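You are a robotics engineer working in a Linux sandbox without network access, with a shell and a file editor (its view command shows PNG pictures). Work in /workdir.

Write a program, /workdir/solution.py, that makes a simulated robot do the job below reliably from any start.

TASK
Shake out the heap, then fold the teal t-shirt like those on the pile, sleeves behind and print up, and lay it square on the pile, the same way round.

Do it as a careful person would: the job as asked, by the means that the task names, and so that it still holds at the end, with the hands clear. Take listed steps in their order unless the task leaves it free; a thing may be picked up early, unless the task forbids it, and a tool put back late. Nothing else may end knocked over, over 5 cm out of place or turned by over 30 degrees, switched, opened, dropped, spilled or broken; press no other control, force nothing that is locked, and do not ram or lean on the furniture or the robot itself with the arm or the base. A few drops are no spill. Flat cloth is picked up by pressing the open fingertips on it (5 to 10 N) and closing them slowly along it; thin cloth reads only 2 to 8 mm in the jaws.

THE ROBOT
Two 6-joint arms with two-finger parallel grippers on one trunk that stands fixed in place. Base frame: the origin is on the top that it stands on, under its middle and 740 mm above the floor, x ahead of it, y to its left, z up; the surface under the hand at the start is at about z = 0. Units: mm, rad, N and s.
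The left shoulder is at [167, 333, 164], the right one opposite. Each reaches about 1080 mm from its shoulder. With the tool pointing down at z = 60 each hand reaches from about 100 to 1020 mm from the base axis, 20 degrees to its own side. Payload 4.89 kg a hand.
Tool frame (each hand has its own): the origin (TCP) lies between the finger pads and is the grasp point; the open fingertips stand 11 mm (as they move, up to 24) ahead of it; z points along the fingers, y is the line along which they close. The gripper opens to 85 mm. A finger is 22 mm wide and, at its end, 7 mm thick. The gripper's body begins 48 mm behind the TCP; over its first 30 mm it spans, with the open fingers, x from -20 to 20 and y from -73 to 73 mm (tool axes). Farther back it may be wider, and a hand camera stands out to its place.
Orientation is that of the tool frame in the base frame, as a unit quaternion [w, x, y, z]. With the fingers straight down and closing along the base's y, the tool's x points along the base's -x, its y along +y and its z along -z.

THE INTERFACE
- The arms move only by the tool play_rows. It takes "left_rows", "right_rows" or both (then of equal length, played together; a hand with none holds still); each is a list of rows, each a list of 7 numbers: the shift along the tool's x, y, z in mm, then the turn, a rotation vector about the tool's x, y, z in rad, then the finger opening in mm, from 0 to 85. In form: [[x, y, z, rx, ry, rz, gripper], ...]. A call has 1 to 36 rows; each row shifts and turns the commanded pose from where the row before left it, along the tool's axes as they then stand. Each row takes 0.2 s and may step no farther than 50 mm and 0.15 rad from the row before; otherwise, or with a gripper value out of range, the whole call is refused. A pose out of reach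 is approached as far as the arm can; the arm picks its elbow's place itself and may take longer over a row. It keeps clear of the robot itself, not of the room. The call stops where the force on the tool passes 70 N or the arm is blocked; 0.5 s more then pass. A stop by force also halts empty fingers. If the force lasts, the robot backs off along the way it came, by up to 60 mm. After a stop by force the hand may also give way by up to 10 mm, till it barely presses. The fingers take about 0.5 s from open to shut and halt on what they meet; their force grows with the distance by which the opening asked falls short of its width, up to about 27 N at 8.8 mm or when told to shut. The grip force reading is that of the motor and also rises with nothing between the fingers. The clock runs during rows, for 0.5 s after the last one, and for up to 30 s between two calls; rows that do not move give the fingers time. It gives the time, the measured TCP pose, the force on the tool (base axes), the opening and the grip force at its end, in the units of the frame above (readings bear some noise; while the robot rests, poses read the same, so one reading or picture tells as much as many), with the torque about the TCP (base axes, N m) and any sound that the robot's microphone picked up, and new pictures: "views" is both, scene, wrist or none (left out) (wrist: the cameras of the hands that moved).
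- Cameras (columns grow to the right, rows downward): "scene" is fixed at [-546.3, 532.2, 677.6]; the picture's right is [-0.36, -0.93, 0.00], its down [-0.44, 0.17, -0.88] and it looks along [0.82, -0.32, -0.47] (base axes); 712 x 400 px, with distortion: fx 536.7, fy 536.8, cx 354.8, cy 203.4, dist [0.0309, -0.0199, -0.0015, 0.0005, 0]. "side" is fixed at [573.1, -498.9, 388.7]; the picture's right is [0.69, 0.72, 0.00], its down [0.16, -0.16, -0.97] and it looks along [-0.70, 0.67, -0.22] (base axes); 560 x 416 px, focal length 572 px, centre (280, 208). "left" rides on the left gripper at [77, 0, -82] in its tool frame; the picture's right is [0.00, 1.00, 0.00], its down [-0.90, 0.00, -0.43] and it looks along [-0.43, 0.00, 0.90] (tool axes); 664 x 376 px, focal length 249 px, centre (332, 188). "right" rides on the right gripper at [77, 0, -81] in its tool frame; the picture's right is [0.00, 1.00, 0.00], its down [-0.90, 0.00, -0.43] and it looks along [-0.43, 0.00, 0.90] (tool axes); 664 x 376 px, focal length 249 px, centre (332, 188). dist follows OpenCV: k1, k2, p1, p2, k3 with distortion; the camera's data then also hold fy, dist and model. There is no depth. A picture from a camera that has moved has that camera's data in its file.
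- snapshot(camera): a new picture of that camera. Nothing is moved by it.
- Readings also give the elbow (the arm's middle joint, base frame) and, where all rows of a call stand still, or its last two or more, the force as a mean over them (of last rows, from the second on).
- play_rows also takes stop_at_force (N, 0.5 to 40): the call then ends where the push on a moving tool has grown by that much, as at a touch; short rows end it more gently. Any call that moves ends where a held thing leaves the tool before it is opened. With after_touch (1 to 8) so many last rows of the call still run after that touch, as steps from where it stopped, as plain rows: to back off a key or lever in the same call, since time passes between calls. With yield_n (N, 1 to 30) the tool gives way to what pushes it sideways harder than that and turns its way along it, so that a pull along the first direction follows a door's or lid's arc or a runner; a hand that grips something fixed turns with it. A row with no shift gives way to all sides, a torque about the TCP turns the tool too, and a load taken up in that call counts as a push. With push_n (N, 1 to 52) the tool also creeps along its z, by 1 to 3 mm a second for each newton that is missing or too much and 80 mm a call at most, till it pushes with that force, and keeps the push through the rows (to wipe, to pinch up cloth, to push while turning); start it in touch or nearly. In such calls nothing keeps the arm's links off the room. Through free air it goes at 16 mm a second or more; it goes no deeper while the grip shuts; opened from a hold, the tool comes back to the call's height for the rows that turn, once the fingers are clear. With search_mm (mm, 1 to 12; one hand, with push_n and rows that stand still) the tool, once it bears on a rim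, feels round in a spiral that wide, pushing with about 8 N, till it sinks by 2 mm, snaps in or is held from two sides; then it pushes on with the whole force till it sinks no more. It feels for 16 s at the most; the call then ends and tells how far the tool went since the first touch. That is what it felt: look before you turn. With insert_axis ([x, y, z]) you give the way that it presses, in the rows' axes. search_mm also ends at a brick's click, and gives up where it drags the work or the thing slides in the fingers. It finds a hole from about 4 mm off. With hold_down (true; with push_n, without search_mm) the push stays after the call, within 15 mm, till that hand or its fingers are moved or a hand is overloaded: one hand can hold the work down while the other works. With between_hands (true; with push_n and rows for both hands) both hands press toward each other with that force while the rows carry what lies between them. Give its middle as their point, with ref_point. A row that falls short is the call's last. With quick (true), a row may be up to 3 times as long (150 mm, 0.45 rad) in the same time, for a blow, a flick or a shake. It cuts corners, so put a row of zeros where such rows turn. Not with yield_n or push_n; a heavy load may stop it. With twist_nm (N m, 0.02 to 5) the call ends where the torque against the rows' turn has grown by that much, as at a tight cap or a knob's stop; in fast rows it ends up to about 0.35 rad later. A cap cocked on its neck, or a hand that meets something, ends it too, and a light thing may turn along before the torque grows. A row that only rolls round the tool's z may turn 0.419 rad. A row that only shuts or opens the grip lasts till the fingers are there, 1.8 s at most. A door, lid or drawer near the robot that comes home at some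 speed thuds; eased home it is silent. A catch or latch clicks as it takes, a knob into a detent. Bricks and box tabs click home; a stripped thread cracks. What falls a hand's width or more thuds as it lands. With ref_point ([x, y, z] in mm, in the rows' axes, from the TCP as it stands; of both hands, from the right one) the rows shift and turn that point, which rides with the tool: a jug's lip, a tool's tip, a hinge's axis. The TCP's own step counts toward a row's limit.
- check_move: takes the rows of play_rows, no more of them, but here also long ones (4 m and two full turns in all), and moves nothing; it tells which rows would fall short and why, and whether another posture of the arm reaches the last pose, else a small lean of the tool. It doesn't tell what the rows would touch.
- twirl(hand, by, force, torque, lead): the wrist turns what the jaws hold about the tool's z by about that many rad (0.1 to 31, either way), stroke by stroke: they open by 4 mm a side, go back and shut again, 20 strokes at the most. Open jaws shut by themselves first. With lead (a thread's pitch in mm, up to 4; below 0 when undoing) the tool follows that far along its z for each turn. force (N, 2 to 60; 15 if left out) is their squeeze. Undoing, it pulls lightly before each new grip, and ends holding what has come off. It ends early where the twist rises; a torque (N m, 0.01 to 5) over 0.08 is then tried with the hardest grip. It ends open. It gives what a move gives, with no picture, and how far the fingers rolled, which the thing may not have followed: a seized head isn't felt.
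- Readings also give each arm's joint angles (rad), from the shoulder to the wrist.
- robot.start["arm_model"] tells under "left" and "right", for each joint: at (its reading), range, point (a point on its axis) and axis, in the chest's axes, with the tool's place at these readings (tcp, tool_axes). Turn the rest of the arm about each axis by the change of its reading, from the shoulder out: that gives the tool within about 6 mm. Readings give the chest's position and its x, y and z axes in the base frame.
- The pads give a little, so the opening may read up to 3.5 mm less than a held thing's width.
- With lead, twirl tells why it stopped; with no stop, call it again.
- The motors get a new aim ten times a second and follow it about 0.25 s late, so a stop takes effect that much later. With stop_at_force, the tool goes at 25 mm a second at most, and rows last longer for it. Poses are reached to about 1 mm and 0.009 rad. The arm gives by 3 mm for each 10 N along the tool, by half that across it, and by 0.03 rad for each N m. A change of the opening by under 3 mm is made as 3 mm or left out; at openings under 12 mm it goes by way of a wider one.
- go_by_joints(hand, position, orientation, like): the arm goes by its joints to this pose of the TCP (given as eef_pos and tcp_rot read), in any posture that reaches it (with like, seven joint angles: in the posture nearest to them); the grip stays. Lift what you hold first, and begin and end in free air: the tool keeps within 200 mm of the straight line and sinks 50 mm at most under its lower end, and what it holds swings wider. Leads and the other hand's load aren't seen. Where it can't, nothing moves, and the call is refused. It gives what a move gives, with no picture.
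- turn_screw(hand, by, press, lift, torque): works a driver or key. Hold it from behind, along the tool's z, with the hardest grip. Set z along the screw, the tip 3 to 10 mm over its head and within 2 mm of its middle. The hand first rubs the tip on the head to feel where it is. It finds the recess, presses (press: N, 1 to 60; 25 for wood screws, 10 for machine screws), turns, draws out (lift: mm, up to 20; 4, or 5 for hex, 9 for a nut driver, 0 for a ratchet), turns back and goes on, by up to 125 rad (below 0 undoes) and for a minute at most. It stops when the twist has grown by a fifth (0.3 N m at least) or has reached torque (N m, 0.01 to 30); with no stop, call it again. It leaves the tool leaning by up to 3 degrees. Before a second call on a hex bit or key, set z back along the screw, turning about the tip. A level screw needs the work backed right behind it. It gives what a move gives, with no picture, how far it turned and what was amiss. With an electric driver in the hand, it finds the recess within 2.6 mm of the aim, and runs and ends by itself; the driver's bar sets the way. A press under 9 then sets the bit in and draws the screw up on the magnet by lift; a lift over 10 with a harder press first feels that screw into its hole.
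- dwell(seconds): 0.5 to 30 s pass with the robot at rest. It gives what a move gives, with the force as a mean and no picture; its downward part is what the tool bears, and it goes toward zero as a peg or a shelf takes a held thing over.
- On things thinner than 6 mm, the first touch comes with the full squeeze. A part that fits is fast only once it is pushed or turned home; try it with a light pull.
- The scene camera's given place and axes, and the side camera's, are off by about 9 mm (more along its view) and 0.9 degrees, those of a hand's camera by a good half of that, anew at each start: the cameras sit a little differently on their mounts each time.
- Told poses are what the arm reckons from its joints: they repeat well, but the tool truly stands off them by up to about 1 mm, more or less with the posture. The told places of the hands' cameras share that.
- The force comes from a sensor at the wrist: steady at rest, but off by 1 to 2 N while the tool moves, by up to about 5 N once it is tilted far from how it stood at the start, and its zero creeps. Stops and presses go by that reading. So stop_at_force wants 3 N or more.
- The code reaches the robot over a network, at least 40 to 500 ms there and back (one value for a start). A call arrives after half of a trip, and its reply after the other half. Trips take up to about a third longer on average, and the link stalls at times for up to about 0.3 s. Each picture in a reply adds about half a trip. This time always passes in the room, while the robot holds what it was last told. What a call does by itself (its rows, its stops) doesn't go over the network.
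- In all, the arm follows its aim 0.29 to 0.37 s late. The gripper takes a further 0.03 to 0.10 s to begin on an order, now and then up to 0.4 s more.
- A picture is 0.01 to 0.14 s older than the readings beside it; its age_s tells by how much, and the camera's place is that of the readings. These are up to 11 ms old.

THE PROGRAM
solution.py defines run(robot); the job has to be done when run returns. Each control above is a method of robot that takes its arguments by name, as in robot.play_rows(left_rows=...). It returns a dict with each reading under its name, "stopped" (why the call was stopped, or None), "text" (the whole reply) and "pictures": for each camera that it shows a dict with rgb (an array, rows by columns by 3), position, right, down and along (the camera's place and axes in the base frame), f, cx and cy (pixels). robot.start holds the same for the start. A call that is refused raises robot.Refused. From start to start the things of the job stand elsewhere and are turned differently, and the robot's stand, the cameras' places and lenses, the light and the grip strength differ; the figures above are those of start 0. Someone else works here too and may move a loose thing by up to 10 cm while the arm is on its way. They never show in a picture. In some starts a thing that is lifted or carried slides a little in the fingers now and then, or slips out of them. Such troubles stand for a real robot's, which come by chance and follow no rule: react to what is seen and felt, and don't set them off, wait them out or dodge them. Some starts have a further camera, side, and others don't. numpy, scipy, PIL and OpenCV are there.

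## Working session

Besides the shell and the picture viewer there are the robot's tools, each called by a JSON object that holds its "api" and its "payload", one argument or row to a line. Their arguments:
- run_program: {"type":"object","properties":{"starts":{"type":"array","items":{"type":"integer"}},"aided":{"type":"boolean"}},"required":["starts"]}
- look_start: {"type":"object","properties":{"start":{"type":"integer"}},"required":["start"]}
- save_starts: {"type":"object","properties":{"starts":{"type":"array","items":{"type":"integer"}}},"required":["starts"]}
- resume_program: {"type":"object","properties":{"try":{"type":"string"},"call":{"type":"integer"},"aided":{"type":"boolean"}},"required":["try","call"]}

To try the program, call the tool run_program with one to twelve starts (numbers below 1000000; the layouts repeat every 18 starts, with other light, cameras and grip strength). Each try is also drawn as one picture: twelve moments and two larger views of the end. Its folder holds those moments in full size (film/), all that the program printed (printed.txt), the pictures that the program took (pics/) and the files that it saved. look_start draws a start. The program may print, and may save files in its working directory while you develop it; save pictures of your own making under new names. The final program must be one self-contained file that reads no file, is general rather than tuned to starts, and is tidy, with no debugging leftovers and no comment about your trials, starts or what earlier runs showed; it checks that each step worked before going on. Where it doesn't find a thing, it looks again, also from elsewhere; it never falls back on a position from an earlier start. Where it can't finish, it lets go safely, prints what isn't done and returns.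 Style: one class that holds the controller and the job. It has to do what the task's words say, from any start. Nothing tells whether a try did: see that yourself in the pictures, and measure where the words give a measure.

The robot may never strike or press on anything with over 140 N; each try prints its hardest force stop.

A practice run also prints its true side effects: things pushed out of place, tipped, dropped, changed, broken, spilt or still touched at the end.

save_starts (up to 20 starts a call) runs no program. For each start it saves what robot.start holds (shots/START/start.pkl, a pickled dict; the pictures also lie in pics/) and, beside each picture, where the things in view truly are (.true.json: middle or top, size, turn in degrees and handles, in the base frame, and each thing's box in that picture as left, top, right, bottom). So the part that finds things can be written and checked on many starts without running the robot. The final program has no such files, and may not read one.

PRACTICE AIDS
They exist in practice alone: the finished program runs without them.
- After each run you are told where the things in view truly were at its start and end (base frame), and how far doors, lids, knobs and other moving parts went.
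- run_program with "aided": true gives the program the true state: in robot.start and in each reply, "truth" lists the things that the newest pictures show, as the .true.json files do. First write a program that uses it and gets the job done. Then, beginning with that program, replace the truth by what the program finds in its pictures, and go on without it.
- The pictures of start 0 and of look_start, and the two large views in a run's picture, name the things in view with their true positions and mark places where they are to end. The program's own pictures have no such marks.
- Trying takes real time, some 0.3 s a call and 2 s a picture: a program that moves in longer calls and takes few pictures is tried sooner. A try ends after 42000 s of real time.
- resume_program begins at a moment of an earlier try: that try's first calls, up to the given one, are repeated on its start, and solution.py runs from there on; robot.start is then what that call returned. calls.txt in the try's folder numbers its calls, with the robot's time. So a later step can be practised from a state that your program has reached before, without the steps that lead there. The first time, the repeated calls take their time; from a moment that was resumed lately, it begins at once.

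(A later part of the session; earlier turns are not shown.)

```bash
cd /workdir && cat dev/d_job.py
```

```text
    # ------------------------------------------------------------------ shaking out and spreading

    def shake(self, hands):
        high = {h: self.pose(h) for h in hands}
        self.play({h: [self.vary(high[h], (0, 0, dz)) for dz in (-115, 0, -115, 0)] for h in hands}, step=149, check=False)
        self.check_hold(hands)

    def shake_out(self, view):
        """Shakes out a bunched shirt by the corner that juts out most, or by another if that has been tried."""
        centre, whim = view.cells.mean(0), 0.01 * self.repeats("shake") ** 2
        corners = sorted(view.corners, key=lambda c: c.share - 0.0012 * apart(c.point, centre) + 0.2 * self.was_held(c) + whim * self.random.normal())
        rim = [self.rim_point(view, point) for point in view.rim[::max(len(view.rim) // 8, 1)]]
        return self.draw_out([self.corner_spot(corner, 17, 45) for corner in corners + rim])

    def draw_out(self, spots):
        """Lifts the shirt at the first of these spots that is in reach, shakes it and draws it out across the table."""

        def sequel(shut, spot_of):
            (hand, grasp), = shut.items()
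            yaw = grasp[YAW] + 0.6 * wrap(90 * SIDE[hand] - bearing(spot_of[hand].outward))
            return {hand: [self.vary(grasp, (0, 0, 60)), [max(grasp[X], 330), grasp[Y], 300, grasp[YAW], 0, 0, 0], *self.trail(hand, yaw)]}

        plan = next(filter(None, (self.plan_grasp([spot], sequel) for spot in spots)), None)
        if plan is None:
            return False
        (hand, track), = plan.tracks.items()
        self.pinch(plan)
        self.play({hand: track[:3]}, step=90)
        self.shake([hand])
        self.play({hand: track[3:]}, step=70)
        self.held = [self.pose(hand)[:2]]
        self.release({hand: np.array([0.0, 8 * SIDE[hand]])})
        return True

    def lay_out(self, view, corners, end=None, go=(1.0, 0.0), length=470.0, sided=False):
        """Lifts the shirt by two corners, shakes it and lays it down, drawing it along `go` till they are at `end`.

        If `sided`, the first corner comes to lie on the left of `go`. Returns False if this is out of reach.
        """
        spots, go = [self.corner_spot(corner) for corner in corners], np.array(go)
        end = np.array([min(self.wall - 65, 680), self.middle]) if end is None else end
        line = across(go) if go[X] > 0.5 else -across(go)
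        start, span = (spots[0].point + spots[1].point) / 2, apart(spots[0].point, spots[1].point)
        centre = np.array([np.clip(end[X] - 240 * go[X], 400, 450), end[Y] - 160 * go[Y]])

        def sequel(shut, spot_of):
            first, last = wrap(bearing(spot_of["left"].point - spot_of["right"].point), 90), wrap(bearing(line), 90)
            if abs(first - 90) > 125 or (sided and spot_of["left" if go[X] > 0.5 else "right"] is not spots[0]):
                return None
            tracks = {h: [self.vary(shut[h], z=60)] for h in HANDS}
            for hand, grasp in shut.items():
                twist = 0.8 * wrap(first + 90 * (1 - SIDE[hand]) - bearing(spot_of[hand].outward))
                for part, z in ((0.15, 190), (0.4, 330), (0.7, 440), (1, 510)):
                    place = start + (centre - start) * part + SIDE[hand] * span / 2 * heading(first + (last - first) * part)
                    tracks[hand].append([*place, z, grasp[YAW] + (last - first + twist) * part, *grasp[LEAN] * (1 - part), 0])
                tracks[hand].append([*(place + end - centre), self.clutter_top + 20, tracks[hand][-1][YAW], 0, 0, 0])
            return tracks

        plan = self.plan_grasp(spots, sequel)
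        if plan is None:
            return False
        self.pinch(plan)
        self.play({h: track[:-1] for h, track in plan.tracks.items()}, step=80)
        self.check_hold(HANDS)
        self.span = self.stretch(line)
        self.shake(HANDS)
        ends = {h: np.array([*(end + SIDE[h] * (self.span - 13) / 2 * line), 12, plan.tracks[h][-1][YAW], 0, 0, 0]) for h in HANDS}
        # Cloth that is let go while stretched snaps back and curls up, so the hands close in at the end.
        tracks = self.lay_track(ends, go, length, drag=40, tail=70, give=11)
        if any(track[-3][Z] > self.clutter_top for track in tracks.values()):
            self.play({h: track[:-2] for h, track in tracks.items()}, step=48)
            self.play({h: track[-2:] for h, track in tracks.items()}, step=6, turn=8, stop_at_force=10)
        else:
            self.play(tracks, step=62)
        self.held = [self.pose(h)[:2] for h in HANDS]
        self.release({h: 14 * unit(go + SIDE[h] * line * np.clip(self.lookup(self.free, place) / 14 - 2, -1, 0.7))
                      for h, place in zip(HANDS, self.held)})
        return True

    def stretch(self, line):
        """Draws the hands apart till the cloth between them is taut, and returns how far apart they are."""
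        now = self.poses()
        for reach in np.arange((620 - apart(now["left"], now["right"])) / 2, 5, -20):
            tracks = {h: [self.vary(now[h], SIDE[h] * reach * line)] for h in HANDS}
            if self.clearance(self.complete(tracks)) > -5:
                self.play(tracks, step=10, turn=8, check=False, stop_at_force=3)
                break
        self.check_hold(HANDS)
        return apart(self.pose("left"), self.pose("right"))

    def lay_track(self, ends, go, length, drag, tail, give=0.0):
        """Waypoints that let hanging cloth down, bottom first, and draw it along `go` till the hands are at `ends`.

        The last `tail` mm are flat, but a hand that passes near other things keeps above them and comes down
        steeply. At the very end each hand closes in by `give`.
        """
        top, inward = min(self.pose(h)[Z] - ends[h][Z] for h in HANDS), unit(ends["right"][:2] - ends["left"][:2])
        backs = np.arange(0, 135, 5)
        lanes = {h: np.minimum.accumulate(self.lookup(self.free, ends[h][:2] - np.outer(backs, go))) for h in HANDS}
        hurdles = {h: self.clutter_top + 20 - ends[h][Z] for h in HANDS if lanes[h][-1] < 26 and ends[h][Z] < self.clutter_top}
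        tail = min([tail] + [1.25 * backs[lanes[h] > 14].max(initial=0) for h in hurdles])
        for short, slack in sorted(itertools.product((0, 0.04, 0.08, 0.13, 0.2, 0.3, 0.45), (0, 12, 30, 60)), key=lambda pair: 100 * pair[0] + pair[1]):
            run, tracks = length + drag - length * short, {}
            for hand in HANDS:
                first, last = np.array([run, min(length + 3, run + 50, top)]), np.array([tail, hurdles.get(hand, 0.45 * tail)])
                stations = [(run, top), *(first + (last - first) * part for part in (0, 0.3, 0.65, 1)), 0.15 * last]
                track = [self.vary(ends[hand], (*(SIDE[hand] * slack * inward - go * back), up)) for back, up in stations]
                for pose in track * bool(give):
                    pose[:2] += SIDE[hand] * inward * max(210 - apart(pose, self.base[hand]), 0)
                tracks[hand] = track + [self.vary(ends[hand], SIDE[hand] * max(slack, give) * inward)]
                for pose in tracks[hand][-2:] * (hand in hurdles):
                    pose[:2] += SIDE[hand] * inward * np.clip(24 - slack - lanes[hand][0], 0, 25)
            tracks = self.ease(tracks)
            if self.clearance(self.complete(tracks)) > -3 and self.permitted(tracks):
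                return tracks
        raise Trouble("no room to lay the shirt down")

    def open_further(self, view):
        """Lays the shirt out by the two corners that promise to open it most."""
        bunched, ranked = view.area < 80000, []
        for a, b in itertools.combinations(view.corners, 2):
            span = apart(a.point, b.point)
            share = ((view.cells - a.point) @ across(b.point - a.point) > 0).mean()
            score = min(span, 600 if bunched else 380) / 200 - 4 * (a.share + b.share) + 0.12 * self.random.normal()
            score -= (1.0 if bunched else 4.0) * min(share, 1 - share) + 0.2 * (self.was_held(a) + self.was_held(b))
            if span > 170 and not (self.was_held(a) and self.was_held(b)):
                ranked.append((score, a, b))
        return any(self.lay_out(view, pair) for _, *pair in sorted(ranked, key=lambda entry: -entry[0])[:5])

    def lay_by_diagonal(self, view, hem):
        """Hangs the shirt up by its better cuff and a corner of the hem, so that the other sleeve falls free."""
        cuffs = self.find_cuffs(view, hem)
        side = min(cuffs, key=lambda side: apart(cuffs[side].point, self.landmark(hem, CUFF, side)) + 400 * cuffs[side].share)
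        return any(self.lay_out(view, [cuffs[a * side], hem.corners[b * side]]) for a, b in ((1, -1), (1, 1), (-1, 1)))

    def lay_by_cuffs(self, view, cuffs, flip, face_up):
        """Hangs the shirt up by both cuffs and lays it down again; the flap comes on top if it is turned over as `flip` says.

        It goes to the site if it then lies on its front and the arms can turn it that far. Else it is laid
        crosswise, from where either hand can take either cuff.
        """
        middle = np.array([min(self.wall - 50, 720) - OUTLINE[CUFF, 1], self.middle])
        crosswise = [(middle + 135 * heading(angle), heading(angle), turn) for turn in (flip, not flip) for angle in (-90, 90)]
        if face_up == flip:
            self.choose_site()
            self.tried_sites.append(self.site)
            straight = self.world(self.site, (138, 0)), -self.site.down, flip
        else:
            straight = np.array([min(self.wall - 168, 605), self.middle]), heading(0), flip
        return any(self.lay_out(view, [cuffs[1], cuffs[-1]][::1 if turn else -1], end, go, 365, sided=True)
                   for end, go, turn in [straight] + crosswise)

    def lay_by_sleeve(self, view, sleeve):
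        """Takes the shirt by the cuff of a flat sleeve and by whatever lies where the other cuff should."""
        place = self.landmark(sleeve, CUFF, -sleeve.side)
        cuffs = {sleeve.side: sleeve.cuff, -sleeve.side: self.corner_near(view, place, 130) or self.rim_point(view, place)}
        return apart(cuffs[1].point, cuffs[-1].point) > 300 and self.lay_by_cuffs(view, cuffs, True, self.print_up(view, sleeve))

    def unfold(self, flap):
        """Turns the flap of the shoulders, which lies on top of the body, forward onto the table."""
        down = across(unit(flap.crease[-1] - flap.crease[1]))
        spots = [self.edge_spot(edge - 3 * down, down, 1, 26, beyond=0.0, floor=3 * LAYER) for edge in flap.edges.values()]
        return self.fold(spots, [spot.point - down * (2 * (spot.point - flap.crease[1]) @ down + 15) for spot in spots], 10, wipe=19)

    def remedies(self, view, sleeves, hem):
        """Steps, best first, that bring the shirt nearer to lying flat on its front at the site."""
        if hem:
            cuffs, flap, face_up = self.find_cuffs(view, hem), self.find_flap(view, hem), self.print_up(view, hem)
            on_top = bool(flap and flap.on_top)
            if min(side * self.local(hem, cuff.point)[1] for side, cuff in cuffs.items()) > 228:
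                if on_top and (face_up or self.at_site(hem)):
                    yield "unfold", partial(self.unfold, flap)
                yield "cuffs", partial(self.lay_by_cuffs, view, cuffs, not on_top, face_up)
        for sleeve in sleeves:
            yield "cuffs", partial(self.lay_by_sleeve, view, sleeve)
        if hem:
            yield "diagonal", partial(self.lay_by_diagonal, view, hem)
        if view.area > 60000 or apart(view.rim[::8, None], view.rim).max() > 330 or len(self.held) == 1:
            yield "open", partial(self.open_further, view)
        yield "shake", partial(self.shake_out, view)

    def repeats(self, name):
        """How often in a row this step has been tried; unfolding doesn't break a row of others."""
        steps = [step for step in self.history if step == name or step != "unfold"]
        return len(list(itertools.takewhile(name.__eq__, reversed(steps))))

    def improve(self, view, sleeves, hem):
        """Does the best step that is in reach and hasn't been tried too often; the heap is shaken out first."""
        limits = {"unfold": 3, "cuffs": 6 if self.span > CUFF_SPAN else 2, "diagonal": 2, "open": 3, "shake": 99}
        for name, step in self.remedies(view, sleeves, hem):
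            if self.repeats(name) < limits[name] and (self.history or name == "shake"):
                self.history.append(name)
                if step():
                    return
                self.history.pop()
        raise Trouble("the shirt lies out of reach")

    def at_site(self, shirt):
        return apart(self.world(shirt, (240, 0)), self.world(self.site, (240, 0))) < 60 and shirt.down @ self.site.down > 0.95

    def lies_ready(self, view, shirt):
        off = self.misfit(view, shirt)
        flat = off.missing < 9000 and off.missing_middle < 1500 and off.excess < 3500
        return flat and self.at_site(shirt) and not self.print_up(view, shirt)

    def spread(self):
        """Works on the shirt till it lies smooth on its front at the site; returns how it then lies."""
        mishaps = 0
        while self.has_time() and mishaps < 6:
            view = self.look()
            try:
                hem = self.find_hem(view)
                sleeves = self.find_sleeves(view, hem)
                if sleeves or hem:
                    shirt = self.find_shirt(view, sleeves + [hem] * bool(hem))
                    if self.lies_ready(view, shirt):
                        return view, self.centred(view, shirt)
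                self.improve(view, sleeves, hem)
                mishaps = 0
            except MISHAPS as trouble:
                mishaps += 1
                self.recover(trouble)
        raise Trouble("the shirt could not be spread out")

    # ------------------------------------------------------------------ folding

    def take_edge(self, view, shirt, point, way, layers, depth):
        """The spot for taking the edge that is met from this point along `way`, both in the shirt's frame."""
        edge = self.reach(view, shirt, point, way)
        return self.edge_spot(self.world(shirt, edge), self.world(shirt, way) - shirt.top, layers, depth)

    def fold(self, spots, targets, drop, wipe=16.0):
        """Pinches at the two spots and carries each over, in an arch, to its target. Returns False if this is out of reach."""

        def sequel(shut, spot_of):
            tracks = {}
            for hand, grasp in shut.items():
                which = int(spot_of[hand] is spots[1])
                trip, away = targets[which] - spots[which].point, unit(spots[which].point - spots[1 - which].point)
                tracks[hand] = []
                for part, rise in ((0.04, 0.2), (0.27, 0.62), (0.5, 0.8), (0.73, 0.62), (0.93, 0.22), (1, 0)):
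                    place = grasp[:2] + trip * part + 2 * away * min(1, 3 * rise)
                    z = grasp[Z] + 3 + (drop - 3 - grasp[Z]) * part + rise * np.linalg.norm(trip) / 2
                    tracks[hand].append([*place, z, grasp[YAW], *(grasp[LEAN] * (1 - part) - unit(trip) * 20 * part), 0])
            return tracks

        plan = self.plan_grasp(spots, sequel)
        if plan is None:
            return False
        self.pinch(plan)
        self.play(plan.tracks, step=42, turn=12)
        self.check_hold(HANDS)
        self.release({h: wipe * unit(targets[0] - spots[0].point) for h in HANDS})
        return True

    def fold_side(self, view, shirt, side):
        """Folds one side of the shirt, sleeve and all, onto its back, a little narrower towards the hem."""
        u, v = (self.local(shirt, view.rim) * [1, side]).T
        choices = []
        for places in (u[(v - 0.2 * u).argmax()] + np.array([14, 36, 58]), u[(v + 1.5 * u).argmax()] - np.array([22, 50])):
            spots = [self.take_edge(view, shirt, (place, 0), (0, side), 2, 26) for place in places]
            spots.append(self.corner_spot(spots[0], -8, 30))
            choices.append([spot for spot in spots if any(len(self.grasp_options(h, spot)[0]) for h in HANDS)])
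        for spots in itertools.product(*choices):
            targets = [self.world(shirt, self.local(shirt, spot.point) * [1, -1] + [0, side * (self.pile.width - less)])
                       for spot, less in zip(spots, (6, 16))]
            if self.fold(spots, targets, 14):
                return True
        return False

    def end_spots(self, view, shirt, way, layers, depth):
        """Where to take the folded shirt at the two corners of its end towards `way`, down (1) or up (-1)."""
        u = np.percentile(way * self.local(shirt, view.cells)[:, 0], 80) * way
        sides = [self.reach(view, shirt, (u, 0), (0, side), 16)[1] - 24 * side for side in (1, -1)]
        return [self.take_edge(view, shirt, (u, v), (way, 0), layers, depth) for v in sides]

    def fold_half(self, view, shirt):
        """Folds the hem up onto the shoulders."""
        spots = self.end_spots(view, shirt, 1, 4, 30)
        shoulders = self.end_spots(view, shirt, -1, 4, 30)
        return self.fold(spots, [self.world(shirt, (12, self.local(shirt, spot.point)[1])) for spot in shoulders], 20)

    def persist(self, step, view, shirt, limits):
        """Does a step on the shirt, trying again as long as a failed try leaves it lying as it was."""
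        for tries_left in (2, 1, 0):
            try:
                if step(view, shirt):
                    return
                raise Trouble("the shirt lies out of reach")
            except Trouble as trouble:
                self.recover(trouble)
                view = self.look()
                off = self.misfit(view, shirt, **limits)
                if not tries_left or off.missing_middle > 2500 or off.missing > 10000 or off.excess > 4000:
                    raise

    def fold_and_stack(self, view, shirt):
        """Folds both sides in and the hem up, checking the outline after each fold, and lays the shirt on the pile."""
        half, limits = self.pile.width / 2 - 2, {}
        for step, limit in ((partial(self.fold_side, side=1), {"left": half}), (partial(self.fold_side, side=-1), {"right": half}),
                            (self.fold_half, {"length": LENGTH / 2 - 6})):
            self.persist(step, view, shirt, limits)
            view = self.look()
            limits.update(limit)
            off = self.misfit(view, shirt, **limits)
            if off.missing_middle > 3500 or off.excess > (4000 if len(limits) < 2 else 2000):
                raise Trouble("a fold has come out askew")
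        self.measure_pile(self.pile.centre)
        self.map_table()
        self.persist(self.put_on_pile, view, shirt, limits)

    # ------------------------------------------------------------------ stacking

    def put_on_pile(self, view, shirt):
        """Lifts the folded shirt by its fold and lays it on the pile, print up. Returns False if this is out of reach."""
        pile = self.pile
        spots = self.end_spots(view, shirt, 1, 8, 36)
        block = self.rectangle(view.mask, shirt.down)
        start, span = (spots[0].point + spots[1].point) / 2, apart(spots[0].point, spots[1].point)
        inward, go = across(unit(spots[0].point - spots[1].point)), -pile.axis
        inset, aside = (block.centre - start) @ np.column_stack([inward, across(inward)])
        turn = wrap(bearing(go) + bearing(-block.axis) - 2 * bearing(inward))
        turned = heading(bearing(inward) + turn)
        # The last stroke draws the shirt along a little, and it must not come to touch an arm's foot.
        short = 5 + np.clip(105 - min(apart(self.box(pile), foot).min() for foot in self.base.values()), 0, 8)
        end, length = pile.centre + (inset - short) * turned - aside * across(turned), inset + block.length / 2
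        high, lean, span = pile.top + length + 45, self.least_lean(end + 25 * go, span), span - 3

        def sequel(shut, spot_of):
            first = wrap(bearing(spot_of["left"].point - spot_of["right"].point), 90)
            lifted, over = start + inward * length * 0.7, end - go * length * 0.6
            stations = [(start + inward * 12, 45, 0, 0), ((start + lifted) / 2, high * 0.55, 0, 0.3), (lifted, high, 0, 0.6),
                        ((lifted + over) / 2, high, 0.5, 0.8), (over, high, 1, 1), (end, pile.top + 21, 1, 1)]
            return {h: [[*(place + SIDE[h] * span / 2 * heading(first + turn * part)), z, grasp[YAW] + turn * part,
                         *(grasp[LEAN] * (1 - tilt) + lean * go * tilt), 0] for place, z, part, tilt in stations]
                    for h, grasp in shut.items()}

        plan = self.plan_grasp(spots, sequel)
        if plan is None:
            return False
        self.pinch(plan)
        self.play({h: track[:3] for h, track in plan.tracks.items()}, step=55, turn=14)
        self.check_hold(HANDS)
        self.play({h: track[3:4] for h, track in plan.tracks.items()}, step=55, turn=14)
        ends = {h: np.array([*track[-1][:YAW], plan.grasps[h][YAW] + turn, *(lean * go), 0]) for h, track in plan.tracks.items()}
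        tracks = self.lay_track(ends, go, length, drag=15, tail=45)
        self.play({h: track[:1] for h, track in tracks.items()}, step=55, turn=14)
        self.check_hold(HANDS)
        self.play({h: track[1:] for h, track in tracks.items()}, step=42, turn=12)
        with suppress(Trouble):
            self.smooth_off(go)
        self.let_go()
        return True

    def least_lean(self, place, span):
        """How far the fingers of both hands have to point towards the pile's folded end for the arms to have room there."""
        axis, leans = self.pile.axis, np.arange(-20, 31, 5)
        poses = {h: np.array([[*(place + SIDE[h] * span / 2 * across(axis)), self.pile.top + 30, bearing(axis) - 90 * SIDE[h], *(-lean * axis), 30]
                              for lean in leans]) for h in HANDS}
        return leans[np.argmax(np.minimum(self.room(poses).min(0), 0) - leans / 2)]

    def smooth_off(self, go):
        """Opens the fingers and strokes them off over the fold, which takes out the groove that they leave."""
        tracks = {h: [] for h in HANDS}
        for (hand, pose), (way, z) in itertools.product(self.poses().items(), ((4, 18), (11, 16), (21, 16), (30, 19), (26, 42))):
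            lean, waypoint = pose[LEAN] @ go, self.vary(pose, go * way, grip=self.width(hand) + 20)
            waypoint[LEAN] += go * (lean * way / 100 if lean > 0 else -lean * min(way / 13, 1))
            waypoint[Z] = self.pile.top + z + np.abs(self.rotations(waypoint)[0, Z, :2]) @ [10, waypoint[GRIP] / 2 + 4]
            tracks[hand].append(waypoint)
        self.play(self.ease(tracks, wanted=2), step=45, turn=8, check=False)

    def check_pile(self):
        """Makes sure that the shirt lies on top of the pile, print up and square with it."""
        pile, top = self.pile, self.view_block(self.pile.centre)
        if top is None or top.top - pile.top < 8 or top.printed < 0.7 * pile.printed:
            raise Trouble("the shirt doesn't lie on the pile with its print up")
        frame = SimpleNamespace(top=pile.centre, down=pile.axis)
        overhang = np.percentile(np.abs(self.local(frame, top.cells)), 99.7, axis=0) - [pile.length / 2, pile.width / 2]
        shift = self.local(frame, top.mark) - [pile.length / 2 - PRINT_DEPTH, 0]
        if overhang.max() > 22 or np.abs(shift).max() > 23 or top.fill < 0.88 or abs(wrap(bearing(top.axis) - bearing(pile.axis))) > 9:
            raise Trouble("the shirt doesn't lie square on the pile")

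    def clear_pile(self):
        """Draws the shirt off the pile if it lies there."""
        pile = self.pile
        for first in (-40, 10, -70):
            top = self.view_block(pile.centre)
            if top and top.top - pile.top < 10 and abs(top.printed / pile.printed - 1) < 0.25:
                return
            places = [SimpleNamespace(point=pile.centre + (first + way) * pile.axis, outward=pile.axis) for way in (0, 30, 60)]
            try:
                self.draw_out([self.corner_spot(place, 0, 50, self.clutter_top + 10) for place in places])
            except Trouble as trouble:
                self.recover(trouble)

    # ------------------------------------------------------------------ the job

    def has_time(self):
        return self.state["time_s"] < PATIENCE

    def recover(self, trouble):
        print("Trying again:", trouble)
        self.held = []
        self.let_go()

    def work(self):
        """Does the job, beginning anew where a step has gone wrong; returns what isn't done, if anything."""
        for _ in range(8):
            try:
                if self.site is None:
                    self.survey()
                else:
                    self.clear_pile()
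                self.fold_and_stack(*self.spread())
                self.check_pile()
                return None
            except MISHAPS as trouble:
                undone = f"the shirt doesn't lie folded on the pile ({trouble})"
                self.recover(trouble)
                if not self.has_time():
                    break
        return undone

    def park(self):
        try:
            self.travel({h: track[0] for h, track in self.ease({h: [self.rest(h)] for h in HANDS}).items()})
        except Trouble as trouble:
            print("The hands stay where they are:", trouble)
```

```bash
cd /workdir && cat dev/a_arm.py
```

```text
"""Shakes out a heaped t-shirt, folds it and lays it on the pile of folded ones.

A hand's pose is [x, y, z, yaw, lean x, lean y, opening]: the place of the shut fingertips (mm), the turn
about the vertical and the way the fingers point off straight down (degrees), and the finger opening (mm).
Pictures are spread over a grid on the table, on which all things are found.
"""
import itertools
from contextlib import suppress
from functools import partial
from types import SimpleNamespace

import cv2
import numpy as np
from scipy.optimize import least_squares
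from scipy.spatial.transform import Rotation

HANDS = ("left", "right")
SIDE = {"left": 1.0, "right": -1.0}
X, Y, Z, YAW, LEAN_X, LEAN_Y, GRIP = range(7)
LEAN, TURNS = slice(LEAN_X, GRIP), slice(YAW, GRIP)
TIP = 24.0
BERTH = np.array([-5] * 13 + [0] * 10 + [42] * 7 + [0] * 3)
CELL = 2.0
GRID_X, GRID_Y = np.meshgrid(np.arange(0, 860, CELL), np.arange(-640, 780, CELL), indexing="ij")
# Half of the flat shirt's outline: distance down from the top of the neck, and sideways from the middle (mm).
OUTLINE = np.array([(16, 0), (11, 35), (0, 55), (43, 153), (116, 274), (208, 222), (199, 178), (270, 177), (484, 173), (484, 0)], float)
NAPE, NECK, SHOULDER, CUFF, ARMPIT, WAIST, HEM, HEM_MIDDLE = 0, 2, 3, 4, 6, 7, 8, 9
LENGTH, WIDTH, LAYER = OUTLINE[HEM, 0], 2 * OUTLINE[HEM, 1], 1.3
CUFF_SPAN, PRINT_DEPTH = 512.0, 171.0


def unit(v):
    v = np.asarray(v, float)
    return v / max(np.linalg.norm(v), 1e-9)


def across(v):
    return np.array([-v[1], v[0]])


def heading(degrees):
    return np.array([np.cos(np.radians(degrees)), np.sin(np.radians(degrees))])


def bearing(v):
    return np.degrees(np.arctan2(v[1], v[0]))


def wrap(angle, near=0.0, period=360.0):
    return (angle - near + period / 2) % period - period / 2 + near


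def apart(a, b):
    return np.linalg.norm(np.asarray(a)[..., :2] - np.asarray(b)[..., :2], axis=-1)


class Trouble(Exception):
    """A step did not come out as planned."""


# An outline that makes no sense shows as one of the last two.
MISHAPS = (Trouble, ValueError, IndexError)


class ShirtFolder:
    def __init__(self, robot):
        self.robot = robot
        self.state = robot.start
        self.base = {h: np.array(robot.start["arm_model"][h]["point"][0][:2], float) for h in HANDS}
        self.grip = {h: min(85.0, self.width(h)) for h in HANDS}
        self.random = np.random.default_rng(0)
        self.mount = {h: np.zeros(6) for h in HANDS}
        self.wall, self.shelf = 700.0, 690.0
        self.clutter = np.zeros(GRID_X.shape, bool)
        self.free = np.full(GRID_X.shape, 999.0)
        self.clutter_top = 62.0
        self.pile = None
        self.middle = 60.0
        self.site = None
        self.tried_sites = []
        self.held = []
        self.history = []
        self.span = 0.0

    # ------------------------------------------------------------------ the arms' model

    @staticmethod
    def rotations(poses):
        poses = np.atleast_2d(poses)
        zero = np.zeros(len(poses))
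        lean = Rotation.from_rotvec(np.radians(np.column_stack([poses[:, LEAN_Y], -poses[:, LEAN_X], zero])))
        spin = Rotation.from_rotvec(np.radians(np.column_stack([zero, zero, poses[:, YAW]])))
        return (lean * spin).as_matrix() @ np.diag([-1.0, 1.0, -1.0])

    @staticmethod
    def retreat(opening):
        """How far the open fingertips stand behind the shut ones."""
        return 57.0 * (1 - np.sqrt(1 - (max(opening / 2 - 5, 0) / 57.0) ** 2))

    def width(self, hand):
        return self.state[hand + "_grip_width"]

    def force(self, hand):
        return np.array(self.state[hand + "_ft_force"], float)

    def pose(self, hand):
        w, x, y, z = self.state[hand + "_tcp_rot"]
        rot = Rotation.from_quat([x, y, z, w]).as_matrix()
        tip = np.array(self.state[hand + "_eef_pos"], float) + TIP * rot[:, 2]
        lean = unit(rot[:2, 2]) * np.degrees(np.arccos(np.clip(-rot[2, 2], -1, 1)))
        upright = Rotation.from_rotvec(np.radians([-lean[1], lean[0], 0])).as_matrix() @ rot
        joints = np.degrees(self.state[hand + "_joint angles"])
        yaw = wrap(bearing(-upright[:2, 0]), SIDE[hand] * (joints[-1] - joints[0]))
        return np.array([*tip, yaw, *lean, self.grip[hand]])

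    def poses(self):
        return {h: self.pose(h) for h in HANDS}

    def skeleton(self, hand, poses):
        """Spheres that wrap the arm at these poses, and how far each pose is from a limit or a thing (mm)."""
        poses = np.atleast_2d(poses)
        side, up = SIDE[hand], np.array([0.0, 0.0, 1.0])
        tx, ty, tz = np.moveaxis(self.rotations(poses), 2, 0)
        tip = poses[:, :3]
        wrist = tip - (242 + TIP) * tz
        foot = np.array([*self.base[hand], 164.0])
        offset = wrist - foot
        rho = np.hypot(offset[:, 0], offset[:, 1])
        pan = np.arctan2(offset[:, 1], offset[:, 0]) + side * np.arcsin(np.minimum(134 / rho, 1))
        out = np.column_stack([np.cos(pan), np.sin(pan), 0 * pan])
        inward = side * np.cross(out, up)
        link = side * np.cross(inward, tz)
        link /= np.linalg.norm(link, axis=1, keepdims=True)
        knuckle = wrist - 100 * link
        r, h = ((knuckle - foot) * out).sum(1), knuckle[:, 2] - foot[2]
        span = np.hypot(r, h)
        rise = np.arctan2(r, h) - np.arccos(np.clip((425 ** 2 + span ** 2 - 392 ** 2) / (850 * span), -1, 1))
        elbow = foot + 425 * (np.sin(rise)[:, None] * out + np.cos(rise)[:, None] * up)
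        cuff, shoulder = knuckle - 127 * inward, foot + 138 * inward
        roll = wrap(np.degrees(np.arctan2((link * ty).sum(1), -(link * tx).sum(1))), np.degrees(pan) - poses[:, YAW])
        half = poses[:, GRIP, None] / 2
        tool = [(tip - 9 * tz + k * (half + 3) * ty, 13) for k in (-1, 1)]
        tool += [(tip - 55 * tz + k * (20 + 0.8 * half) * ty, 21) for k in (-1, 1)]
        tool += [(tip - 80 * tz + k * (16 + 0.7 * half) * ty, 30) for k in (-1, 1)]
        tool += [(tip - 112 * tz + 84 * tx, 34), (tip - 135 * tz + 50 * tx, 22)]
        tool += [(tip - d * tz, 44) for d in (135, 180, 225, 275)] + [(wrist - 50 * link, 44)]
        fore = [(knuckle - 10 * link, 46), (knuckle - 65 * inward, 44), (cuff, 48)]
        fore += [(cuff + (elbow - cuff) * t, 42 + 14 * t) for t in (0.17, 0.34, 0.5, 0.67, 0.84, 1.0)]
        upper = [(elbow + 70 * inward, 60), (elbow + 145 * inward, 62)]
        upper += [(shoulder + (elbow - foot) * t, 48) for t in (0.17, 0.34, 0.5, 0.67, 0.84)]
        upper += [(shoulder + 10 * inward, 64), (foot + 70 * inward, 62), (foot + 0 * out, 64), (foot - 110 * up + 0 * out, 76)]
        parts = tool + fore + upper
        centres = np.stack([c for c, _ in parts], 1)
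        radii = np.array([r for _, r in parts], float)
        n, m = len(tool), len(tool) + len(fore)
        own = np.minimum(self.gap(centres[:, :n + 1], radii[:n + 1], centres[:, m + 2:], (radii + 0.5 * BERTH)[m + 2:]),
                         self.gap(centres[:, :n - 1], radii[:n - 1], centres[:, n + 3:m], radii[n + 3:m]))
        own = np.minimum(own, self.gap(centres[:, 6:8], radii[6:8], centres[:, n + 2:n + 3], radii[n + 2:n + 3]))
        post = np.array([[[-0.08 * z, 0.0, z] for z in range(40, 960, 70)]])
        things = np.hypot(self.lookup(self.free, centres[:, :n]).clip(0), np.maximum(centres[:, :n, 2] - self.clutter_top, 0))
        margins = [own - 12, 808 - span, span - 165, rho - 175, 3 * (168 - np.abs(roll)),
                   self.gap(centres[:, :m + 2], radii[:m + 2], post, np.full(post.shape[1], 50.0)) - 10,
                   (things - radii[:n]).min(1), (centres[:, 2:m, 2] - radii[2:m]).min(1),
                   self.wall - 8 - (centres[..., 0] + radii).max(1),
                   self.shelf - 8 - (centres[..., 1] + radii).max(1)]
        return centres, radii + BERTH, np.min(margins, 0)

    @staticmethod
    def gap(a, ra, b, rb):
        distance = np.linalg.norm(a[..., :, None, :] - b[..., None, :, :], axis=-1)
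        return (distance - ra[:, None] - rb).min((-1, -2))

    def room(self, poses):
        """The room (mm) of the left arm, of the right arm and between the two, at each pair of poses."""
        (a, ra, ma), (b, rb, mb) = (self.skeleton(h, poses[h]) for h in HANDS)
        return np.array(np.broadcast_arrays(ma, mb, self.gap(a, ra, b, rb) - 15))

    def clearance(self, tracks):
        """The least room that the arms have along these waypoints, a tight first one left aside."""
        room = self.room(self.sample(tracks, 28.0, 10.0))
        return (room[:, 1:] - np.minimum(room[:, :1], 0)).min()

    def ease(self, tracks, others=None, wanted=11.0):
        """These waypoints with the hands turned and leant just as far as it takes to give the arms room."""
        tracks = {h: np.array(t, float) for h, t in tracks.items()}
        still = {h: (others or self.poses())[h] for h in HANDS if h not in tracks}
        scale = np.array([22.0, 11.0, 11.0])
        best = np.zeros((len(tracks), 3))
        for i in range(len(next(iter(tracks.values())))):
            before = best
            off_base = np.array([[0, *unit(self.base[h] - t[i, :2]) * max(270 - apart(t[i], self.base[h]), 0) / 60] for h, t in tracks.items()])
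            for spread in (0.0, 1.6, 1.1, 0.7, 0.45, 0.3, 0.18):
                tries = best + spread * self.random.normal(size=(70 if spread else 3, *best.shape))
                tries[:3] = best, 0.5 * best, off_base
                poses = {h: t[i] + np.pad(tries[:, k] * scale, ((0, 0), (3, 1))) for k, (h, t) in enumerate(tracks.items())}
                lack = np.maximum(wanted - self.room({**still, **poses}), 0)
                cost = (lack ** 2).sum(0) / 5 + (tries ** 2 + 0.6 * (tries - before) ** 2).sum((1, 2))
                best = tries[cost.argmin()]
                if cost.min() < 1.5:
                    break
            for k, track in enumerate(tracks.values()):
                track[i, TURNS] += best[k] * scale
        return {h: list(t) for h, t in tracks.items()}

    # ------------------------------------------------------------------ motion

    def complete(self, tracks, start=None):
        """Both hands' waypoints from where they stand; a hand with none, or with fewer, holds still."""
        count = max(len(t) for t in tracks.values())
        full = {}
        for hand, pose in (start or self.poses()).items():
            track = [pose, *tracks.get(hand, [])]
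            full[hand] = np.array(track + track[-1:] * (count + 1 - len(track)), float)
        return full

    @staticmethod
    def sample(tracks, step, turn):
        change = np.array([np.diff(t, axis=0) for t in tracks.values()])
        spin, tilt = np.abs(change[..., YAW]), np.linalg.norm(change[..., LEAN], axis=2)
        swing = np.sqrt(spin ** 2 + tilt ** 2 + 0.8 * spin * tilt)
        length = np.linalg.norm(change[..., :3], axis=2) + TIP * np.radians(tilt + 0.6 * spin)
        counts = np.ceil(np.maximum(length / step, swing / turn).max(0) - 1e-6).clip(1).astype(int)
        times = np.concatenate([[0]] + [i + np.arange(1, n + 1) / n for i, n in enumerate(counts)])
        return {h: np.column_stack([np.interp(times, np.arange(len(t)), c) for c in t.T]) for h, t in tracks.items()}

    def rows(self, tracks, step, turn):
        rows = {}
        for hand, poses in self.sample(tracks, step, turn).items():
            rot = self.rotations(poses)
            tcp = poses[:, :3] - TIP * rot[:, :, 2]
            shift = np.einsum("nji,nj->ni", rot[:-1], np.diff(tcp, axis=0))
            twist = Rotation.from_matrix(rot[:-1].transpose(0, 2, 1) @ rot[1:]).as_rotvec()
            rows[hand + "_rows"] = np.column_stack([shift, twist, poses[1:, GRIP].clip(0, 85)]).tolist()
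        return rows

    def permitted(self, tracks):
        """Whether the robot itself finds these waypoints in reach."""
        full = self.complete(tracks)
        for step in (80, 120, 200, 400):
            rows = self.rows(full, step, step / 4)
            if len(rows["left_rows"]) <= 36:
                break
        try:
            reply = self.robot.check_move(**{k: v[:36] for k, v in rows.items()})
        except self.robot.Refused:
            return True
        return not any("fall short" in key for key in reply)

    def play(self, tracks, step=110.0, turn=20.0, views="none", check=True, **options):
        """Moves the hands through their waypoints, `step` mm and `turn` degrees a row at most."""
        full = self.complete(tracks)
        if check and self.clearance(full) < -8:
            raise Trouble("no clear way for the arms")
        if step > 48 or turn > 8:
            options["quick"] = True
        rows = self.rows({h: full[h] for h in tracks}, step, turn)
        count = len(next(iter(rows.values())))
        for first in range(0, count, 36):
            part = {k: v[first:first + 36] for k, v in rows.items()}
            self.send(**part, views=views if first + 36 >= count else "none", **options)
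            if self.state["stopped"]:
                break
        if self.state["stopped"] and "stop_at_force" not in options:
            raise Trouble(self.state["stopped"])
        if not options.keys() & {"stop_at_force", "push_n"}:
            if any(np.linalg.norm(self.pose(h)[:3] - full[h][-1, :3]) > 25 for h in tracks):
                raise Trouble("a hand fell short")

    def send(self, **call):
        try:
            self.state = self.robot.play_rows(**call)
        except self.robot.Refused as refusal:
            raise Trouble(f"a move was refused: {refusal}") from None
        self.grip.update({h: call[h + "_rows"][-1][-1] for h in HANDS if h + "_rows" in call})

    @staticmethod
    def vary(pose, shift=(), z=None, grip=None):
        pose = np.array(pose, float)
        pose[:len(shift)] += shift
        if z is not None:
            pose[Z] = z
        if grip is not None:
            pose[GRIP] = grip
        return pose

    def rest(self, hand):
        return np.array([420, 40 + 400 * SIDE[hand], 380, 0, 0, 0, 85.0])

    def route(self, goals, height=150.0, patience=0):
        """A clear way to these poses that crosses the table no lower than `height`, or None."""
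        now = self.poses()
        lift = {h: self.vary(now[h], z=max(now[h][Z], 60)) for h in goals}
        rise = {h: self.vary(now[h], z=max(now[h][Z], height)) for h in goals}
        over = {h: self.vary(goals[h], z=max(goals[h][Z], height)) for h in goals}
        home = {h: np.array([450, 30 + 300 * SIDE[h], 300, -20 * SIDE[h], 0, 0, now[h][GRIP]]) for h in goals}

        def detour(start):
            noise = [60, 60, 60, 25, 12, 12, 0] * self.random.normal(size=(len(goals), 7))
            via = {h: start[h] + (home[h] - start[h]) * self.random.random() + n for h, n in zip(goals, noise)}
            return {h: self.vary(pose, z=max(pose[Z], height)) for h, pose in via.items()}

        def ways():
            for stops in ([rise, over], [rise, home, over], [lift, over], [lift, home, over]):
                for order in [(None,) * 2] + list(itertools.product(goals, repeat=2)):
                    way = [stops[0]]
                    for start, end, first in zip(stops, stops[1:], order):
                        way += [{h: end[h] if first in (None, h) else start[h] for h in goals}, end]
                    yield way + [goals]
            for _ in range(patience):
                yield [lift, detour(rise), detour(over), over, goals]

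        refusals = 0
        for way in ways():
            way = [b for a, b in zip([now] + way, way) if any(np.abs(a[h] - b[h]).max() > 0.5 for h in goals)] or [goals]
            tracks = {h: [stop[h] for stop in way] for h in goals}
            if self.clearance(self.complete(tracks)) >= -3:
                if self.permitted(tracks):
                    return tracks
                refusals += 1
                if refusals > 3 + patience / 20:
                    break
        return None

    def travel(self, goals, views="none"):
        """Takes the hands to these poses and lets them come to rest there."""
        for tries_left in (1, 0):
            way = self.route(goals, 150 if tries_left else 260, patience=600)
            try:
                if way is None:
                    raise Trouble("no clear way for the arms")
                return self.play({h: track + track[-1:] * 2 for h, track in way.items()}, step=130, turn=24, views=views)
            except Trouble:
                if not tries_left:
                    raise

    # ------------------------------------------------------------------ grasping

    @staticmethod
    def corner_spot(corner, depth=16.0, opening=38.0, floor=0.0):
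        """A place to gather a corner: the jaws close across it."""
        return SimpleNamespace(point=corner.point - depth * corner.outward, outward=corner.outward, opening=opening, layers=0, floor=floor)

    @staticmethod
    def edge_spot(edge, outward, layers, depth, beyond=7.0, floor=0.0):
        """A place to take all layers of an edge: one finger pins them `depth` inside it, the other sweeps them in."""
        return SimpleNamespace(point=edge - depth * outward, outward=outward, opening=depth + beyond, layers=layers, floor=floor)

    def closing(self, spot, grasp, opening):
        """The pose at this opening on the way to a grasp, with the fingertips touching."""
        pose = self.vary(grasp, grip=opening)
        sideways = np.radians(np.linalg.norm(grasp[LEAN]))
        pose[Z] = spot.floor + 10 * np.sin(sideways) - self.retreat(opening) * np.cos(sideways)
        if spot.layers:
            gap = max(opening, 2.4 * LAYER * spot.layers - 3)
            tilt = np.arcsin(max(LAYER * spot.layers - 1.5, 0) / (gap + 7))
            pose[:2] += gap / 2 * np.cos(tilt) * spot.outward
            pose[Z] += LAYER * spot.layers - gap / 2 * np.sin(tilt)
            pose[LEAN] -= np.degrees(tilt) * spot.outward
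        return pose

    def grasp_options(self, hand, spot):
        """Postures in which this hand can pinch at the spot, the spheres round the arm in each, and their cost."""
        poses, cost = [], []
        pan = bearing(spot.point - self.base[hand]) + 15 * SIDE[hand]
        swings, leans = ((0, 12, -12), (0, 6, -6, 13, -13, 22, -22)) if spot.layers else ((0, 22, -22), (0, 12, -12, 24, -24, 36, -36))
        for flip, swing, lean in itertools.product((0, 180), swings, leans):
            yaw = wrap(bearing(spot.outward) + 90 * bool(spot.layers) + flip + swing, pan)
            poses.append([*(spot.point + 8 * np.sign(lean) * heading(yaw)), 0, yaw, *(lean * heading(yaw)), 0])
            cost.append((abs(lean) + abs(swing) * 1.2) * (2 if spot.layers else 1) + abs(yaw - pan) / 12)
        starts = np.array([self.closing(spot, np.array(pose), spot.opening) for pose in poses])
        centres, radii, margin = self.skeleton(hand, starts)
        keep = (margin > 0) & (self.skeleton(hand, starts + [0, 0, 60, 0, 0, 0, 0])[2] > 0)
        return np.array(poses)[keep], centres[keep], radii, (np.array(cost) - np.minimum(margin, 24) / 3)[keep]

    def plan_grasp(self, spots, sequel):
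        """Picks hands and postures for pinching at the spots so that the moves after it are possible too.

        sequel(shut, spot_of) gives those moves' waypoints from the poses of the shut hands, or None.
        """
        choices = []
        for order in itertools.permutations(HANDS, len(spots)):
            options = [self.grasp_options(h, spot) for h, spot in zip(order, spots)]
            if any(len(option[0]) == 0 for option in options):
                continue
            reach = sum(apart(spot.point, self.base[h]) for h, spot in zip(order, spots)) / 15
            if len(order) == 1:
                choices += [(cost + reach, order, [pose]) for pose, cost in zip(options[0][0], options[0][3])]
                continue
            (pa, a, ra, ca), (pb, b, rb, cb) = options
            room = self.gap(a[:, None], ra, b[None], rb) - 12
            choices += [(ca[i] + cb[j] + reach - min(room[i, j], 30) / 3, order, [pa[i], pb[j]]) for i, j in np.argwhere(room > 0)]
        tried = []
        cramped = any(self.lookup(self.free, spot.point) < 45 and spot.floor < 30 for spot in spots)
        rise = self.clutter_top + 18 if cramped else 22
        for _, order, poses in sorted(choices, key=lambda choice: choice[0]):
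            yaws = np.array([pose[YAW] for pose in poses])
            if sum(order == o and np.abs(yaws - y).max() < 90 for o, y in tried) >= 2:
                continue
            tried.append((order, yaws))
            grasps, spot_of = dict(zip(order, poses)), dict(zip(order, spots))
            after = sequel({h: self.closing(spot_of[h], grasps[h], 0) for h in order}, spot_of)
            hover = {h: self.vary(self.closing(spot_of[h], grasps[h], spot_of[h].opening), (0, 0, rise)) if h in grasps
                     else self.rest(h) for h in HANDS}
            after = after and self.ease(after, hover)
            way = after and self.clearance(self.complete(after, hover)) > -3 and self.route(hover, patience=40)
            if way and self.permitted({h: way[h] + after.get(h, []) for h in HANDS}):
                return SimpleNamespace(grasps=grasps, spot_of=spot_of, way=way, tracks=after)
        return None

    def pinch(self, plan, press=7.0):
        """Sets the open fingertips down on the planned spots and closes them along the cloth."""
        self.play(plan.way, step=130, turn=24)
        strokes = {h: np.array([self.closing(spot, plan.grasps[h], spot.opening * part) for part in (1, 1, 0.8, 0.6, 0.4, 0.2, 0, 0)])
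                   for h, spot in plan.spot_of.items()}
        high = list(strokes)
        for _ in range(2):
            self.play({h: [self.vary(strokes[h][0], (0, 0, -1))] for h in high}, step=5.5, turn=8, check=False, stop_at_force=6)
            high = [h for h in strokes if self.pose(h)[Z] > strokes[h][0, Z] + 3 and self.force(h)[Z] < 2]
            if not high:
                break
        for hand, stroke in strokes.items():
            above = self.pose(hand)[Z] - stroke[0, Z]
            if above > 22:
                raise Trouble("something lies under the fingers")
            stroke[:, Z] += above
            stroke[::2, :2] += 1.3 * heading(stroke[0, YAW])
        self.play({h: list(stroke) for h, stroke in strokes.items()}, step=40, turn=8, check=False, push_n=press)
        self.check_hold(strokes)

    def check_hold(self, hands):
        if min(self.width(h) for h in hands) < 0.8:
            raise Trouble("the fingers hold no cloth")

    def release(self, wipes, gap=26.0):
        """Opens the fingers, draws each hand off along its wipe, which smooths the pinched bit, and lifts it."""
        tracks = {}
        for hand, wipe in wipes.items():
            now = self.vary(self.pose(hand), grip=self.width(hand) + gap)
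            rise = gap / 2 * abs(np.radians(now[LEAN]) @ across(heading(now[YAW])))
            tracks[hand] = [self.vary(now, (*wipe * part, rise + z)) for part, z in ((0.3, 0), (0.6, 1), (0.8, 3), (1, 12), (1, 45))]
        if self.clearance(self.complete(tracks)) < -3:
            tracks = self.ease(tracks)
        self.play(tracks, step=45, turn=8, check=False)

    def trail(self, hand, yaw):
        """Waypoints that raise what one hand holds and draw it out across the middle of the table."""
        side = SIDE[hand]
        return [[430, self.middle - 130 * side, 570, yaw, 20, -20 * side, 0], [470, self.middle - 230 * side, 540, yaw, 20, -25 * side, 0],
                [520, self.middle + 150 * side, 70, yaw, 0, 0, 0], [530, self.middle + 200 * side, 22, yaw, 0, 0, 0]]

    def set_down(self):
        """Brings cloth that hangs from the hands down onto the middle of the table."""
        now = self.poses()
        holding = [h for h in HANDS if self.grip[h] < 10 and self.width(h) > 0.8 and now[h][Z] > 140]
        choices = [{h: [self.vary(now[h], z=110)] for h in holding}] * bool(holding)
        if len(holding) == 1:
            choices.insert(0, {h: self.trail(h, now[h][YAW]) if h in holding else [self.rest(h)] * 4 for h in HANDS})
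        for tracks in map(self.ease, choices):
            if self.clearance(self.complete(tracks)) > -5 and self.permitted(tracks):
                return self.play(tracks, step=70)

    def let_go(self):
        """Lowers whatever is held, opens the hands and lifts them clear."""
        with suppress(Trouble):
            self.set_down()
        shut = {h: [self.vary(pose, (0, 0, 4 * i), grip=40) for i in (1, 2, 3)] for h, pose in self.poses().items() if pose[GRIP] < 10}
        if shut:
            with suppress(Trouble):
                self.play(shut, step=40, turn=8, check=False)
        with suppress(Trouble):
            back = {h: self.rotations(pose)[0, :, Z] * min(pose[Z] - 160, 0) for h, pose in self.poses().items()}
            self.play(self.ease({h: [self.vary(self.pose(h), back[h])] for h in HANDS}), step=45, turn=8, check=False)
```

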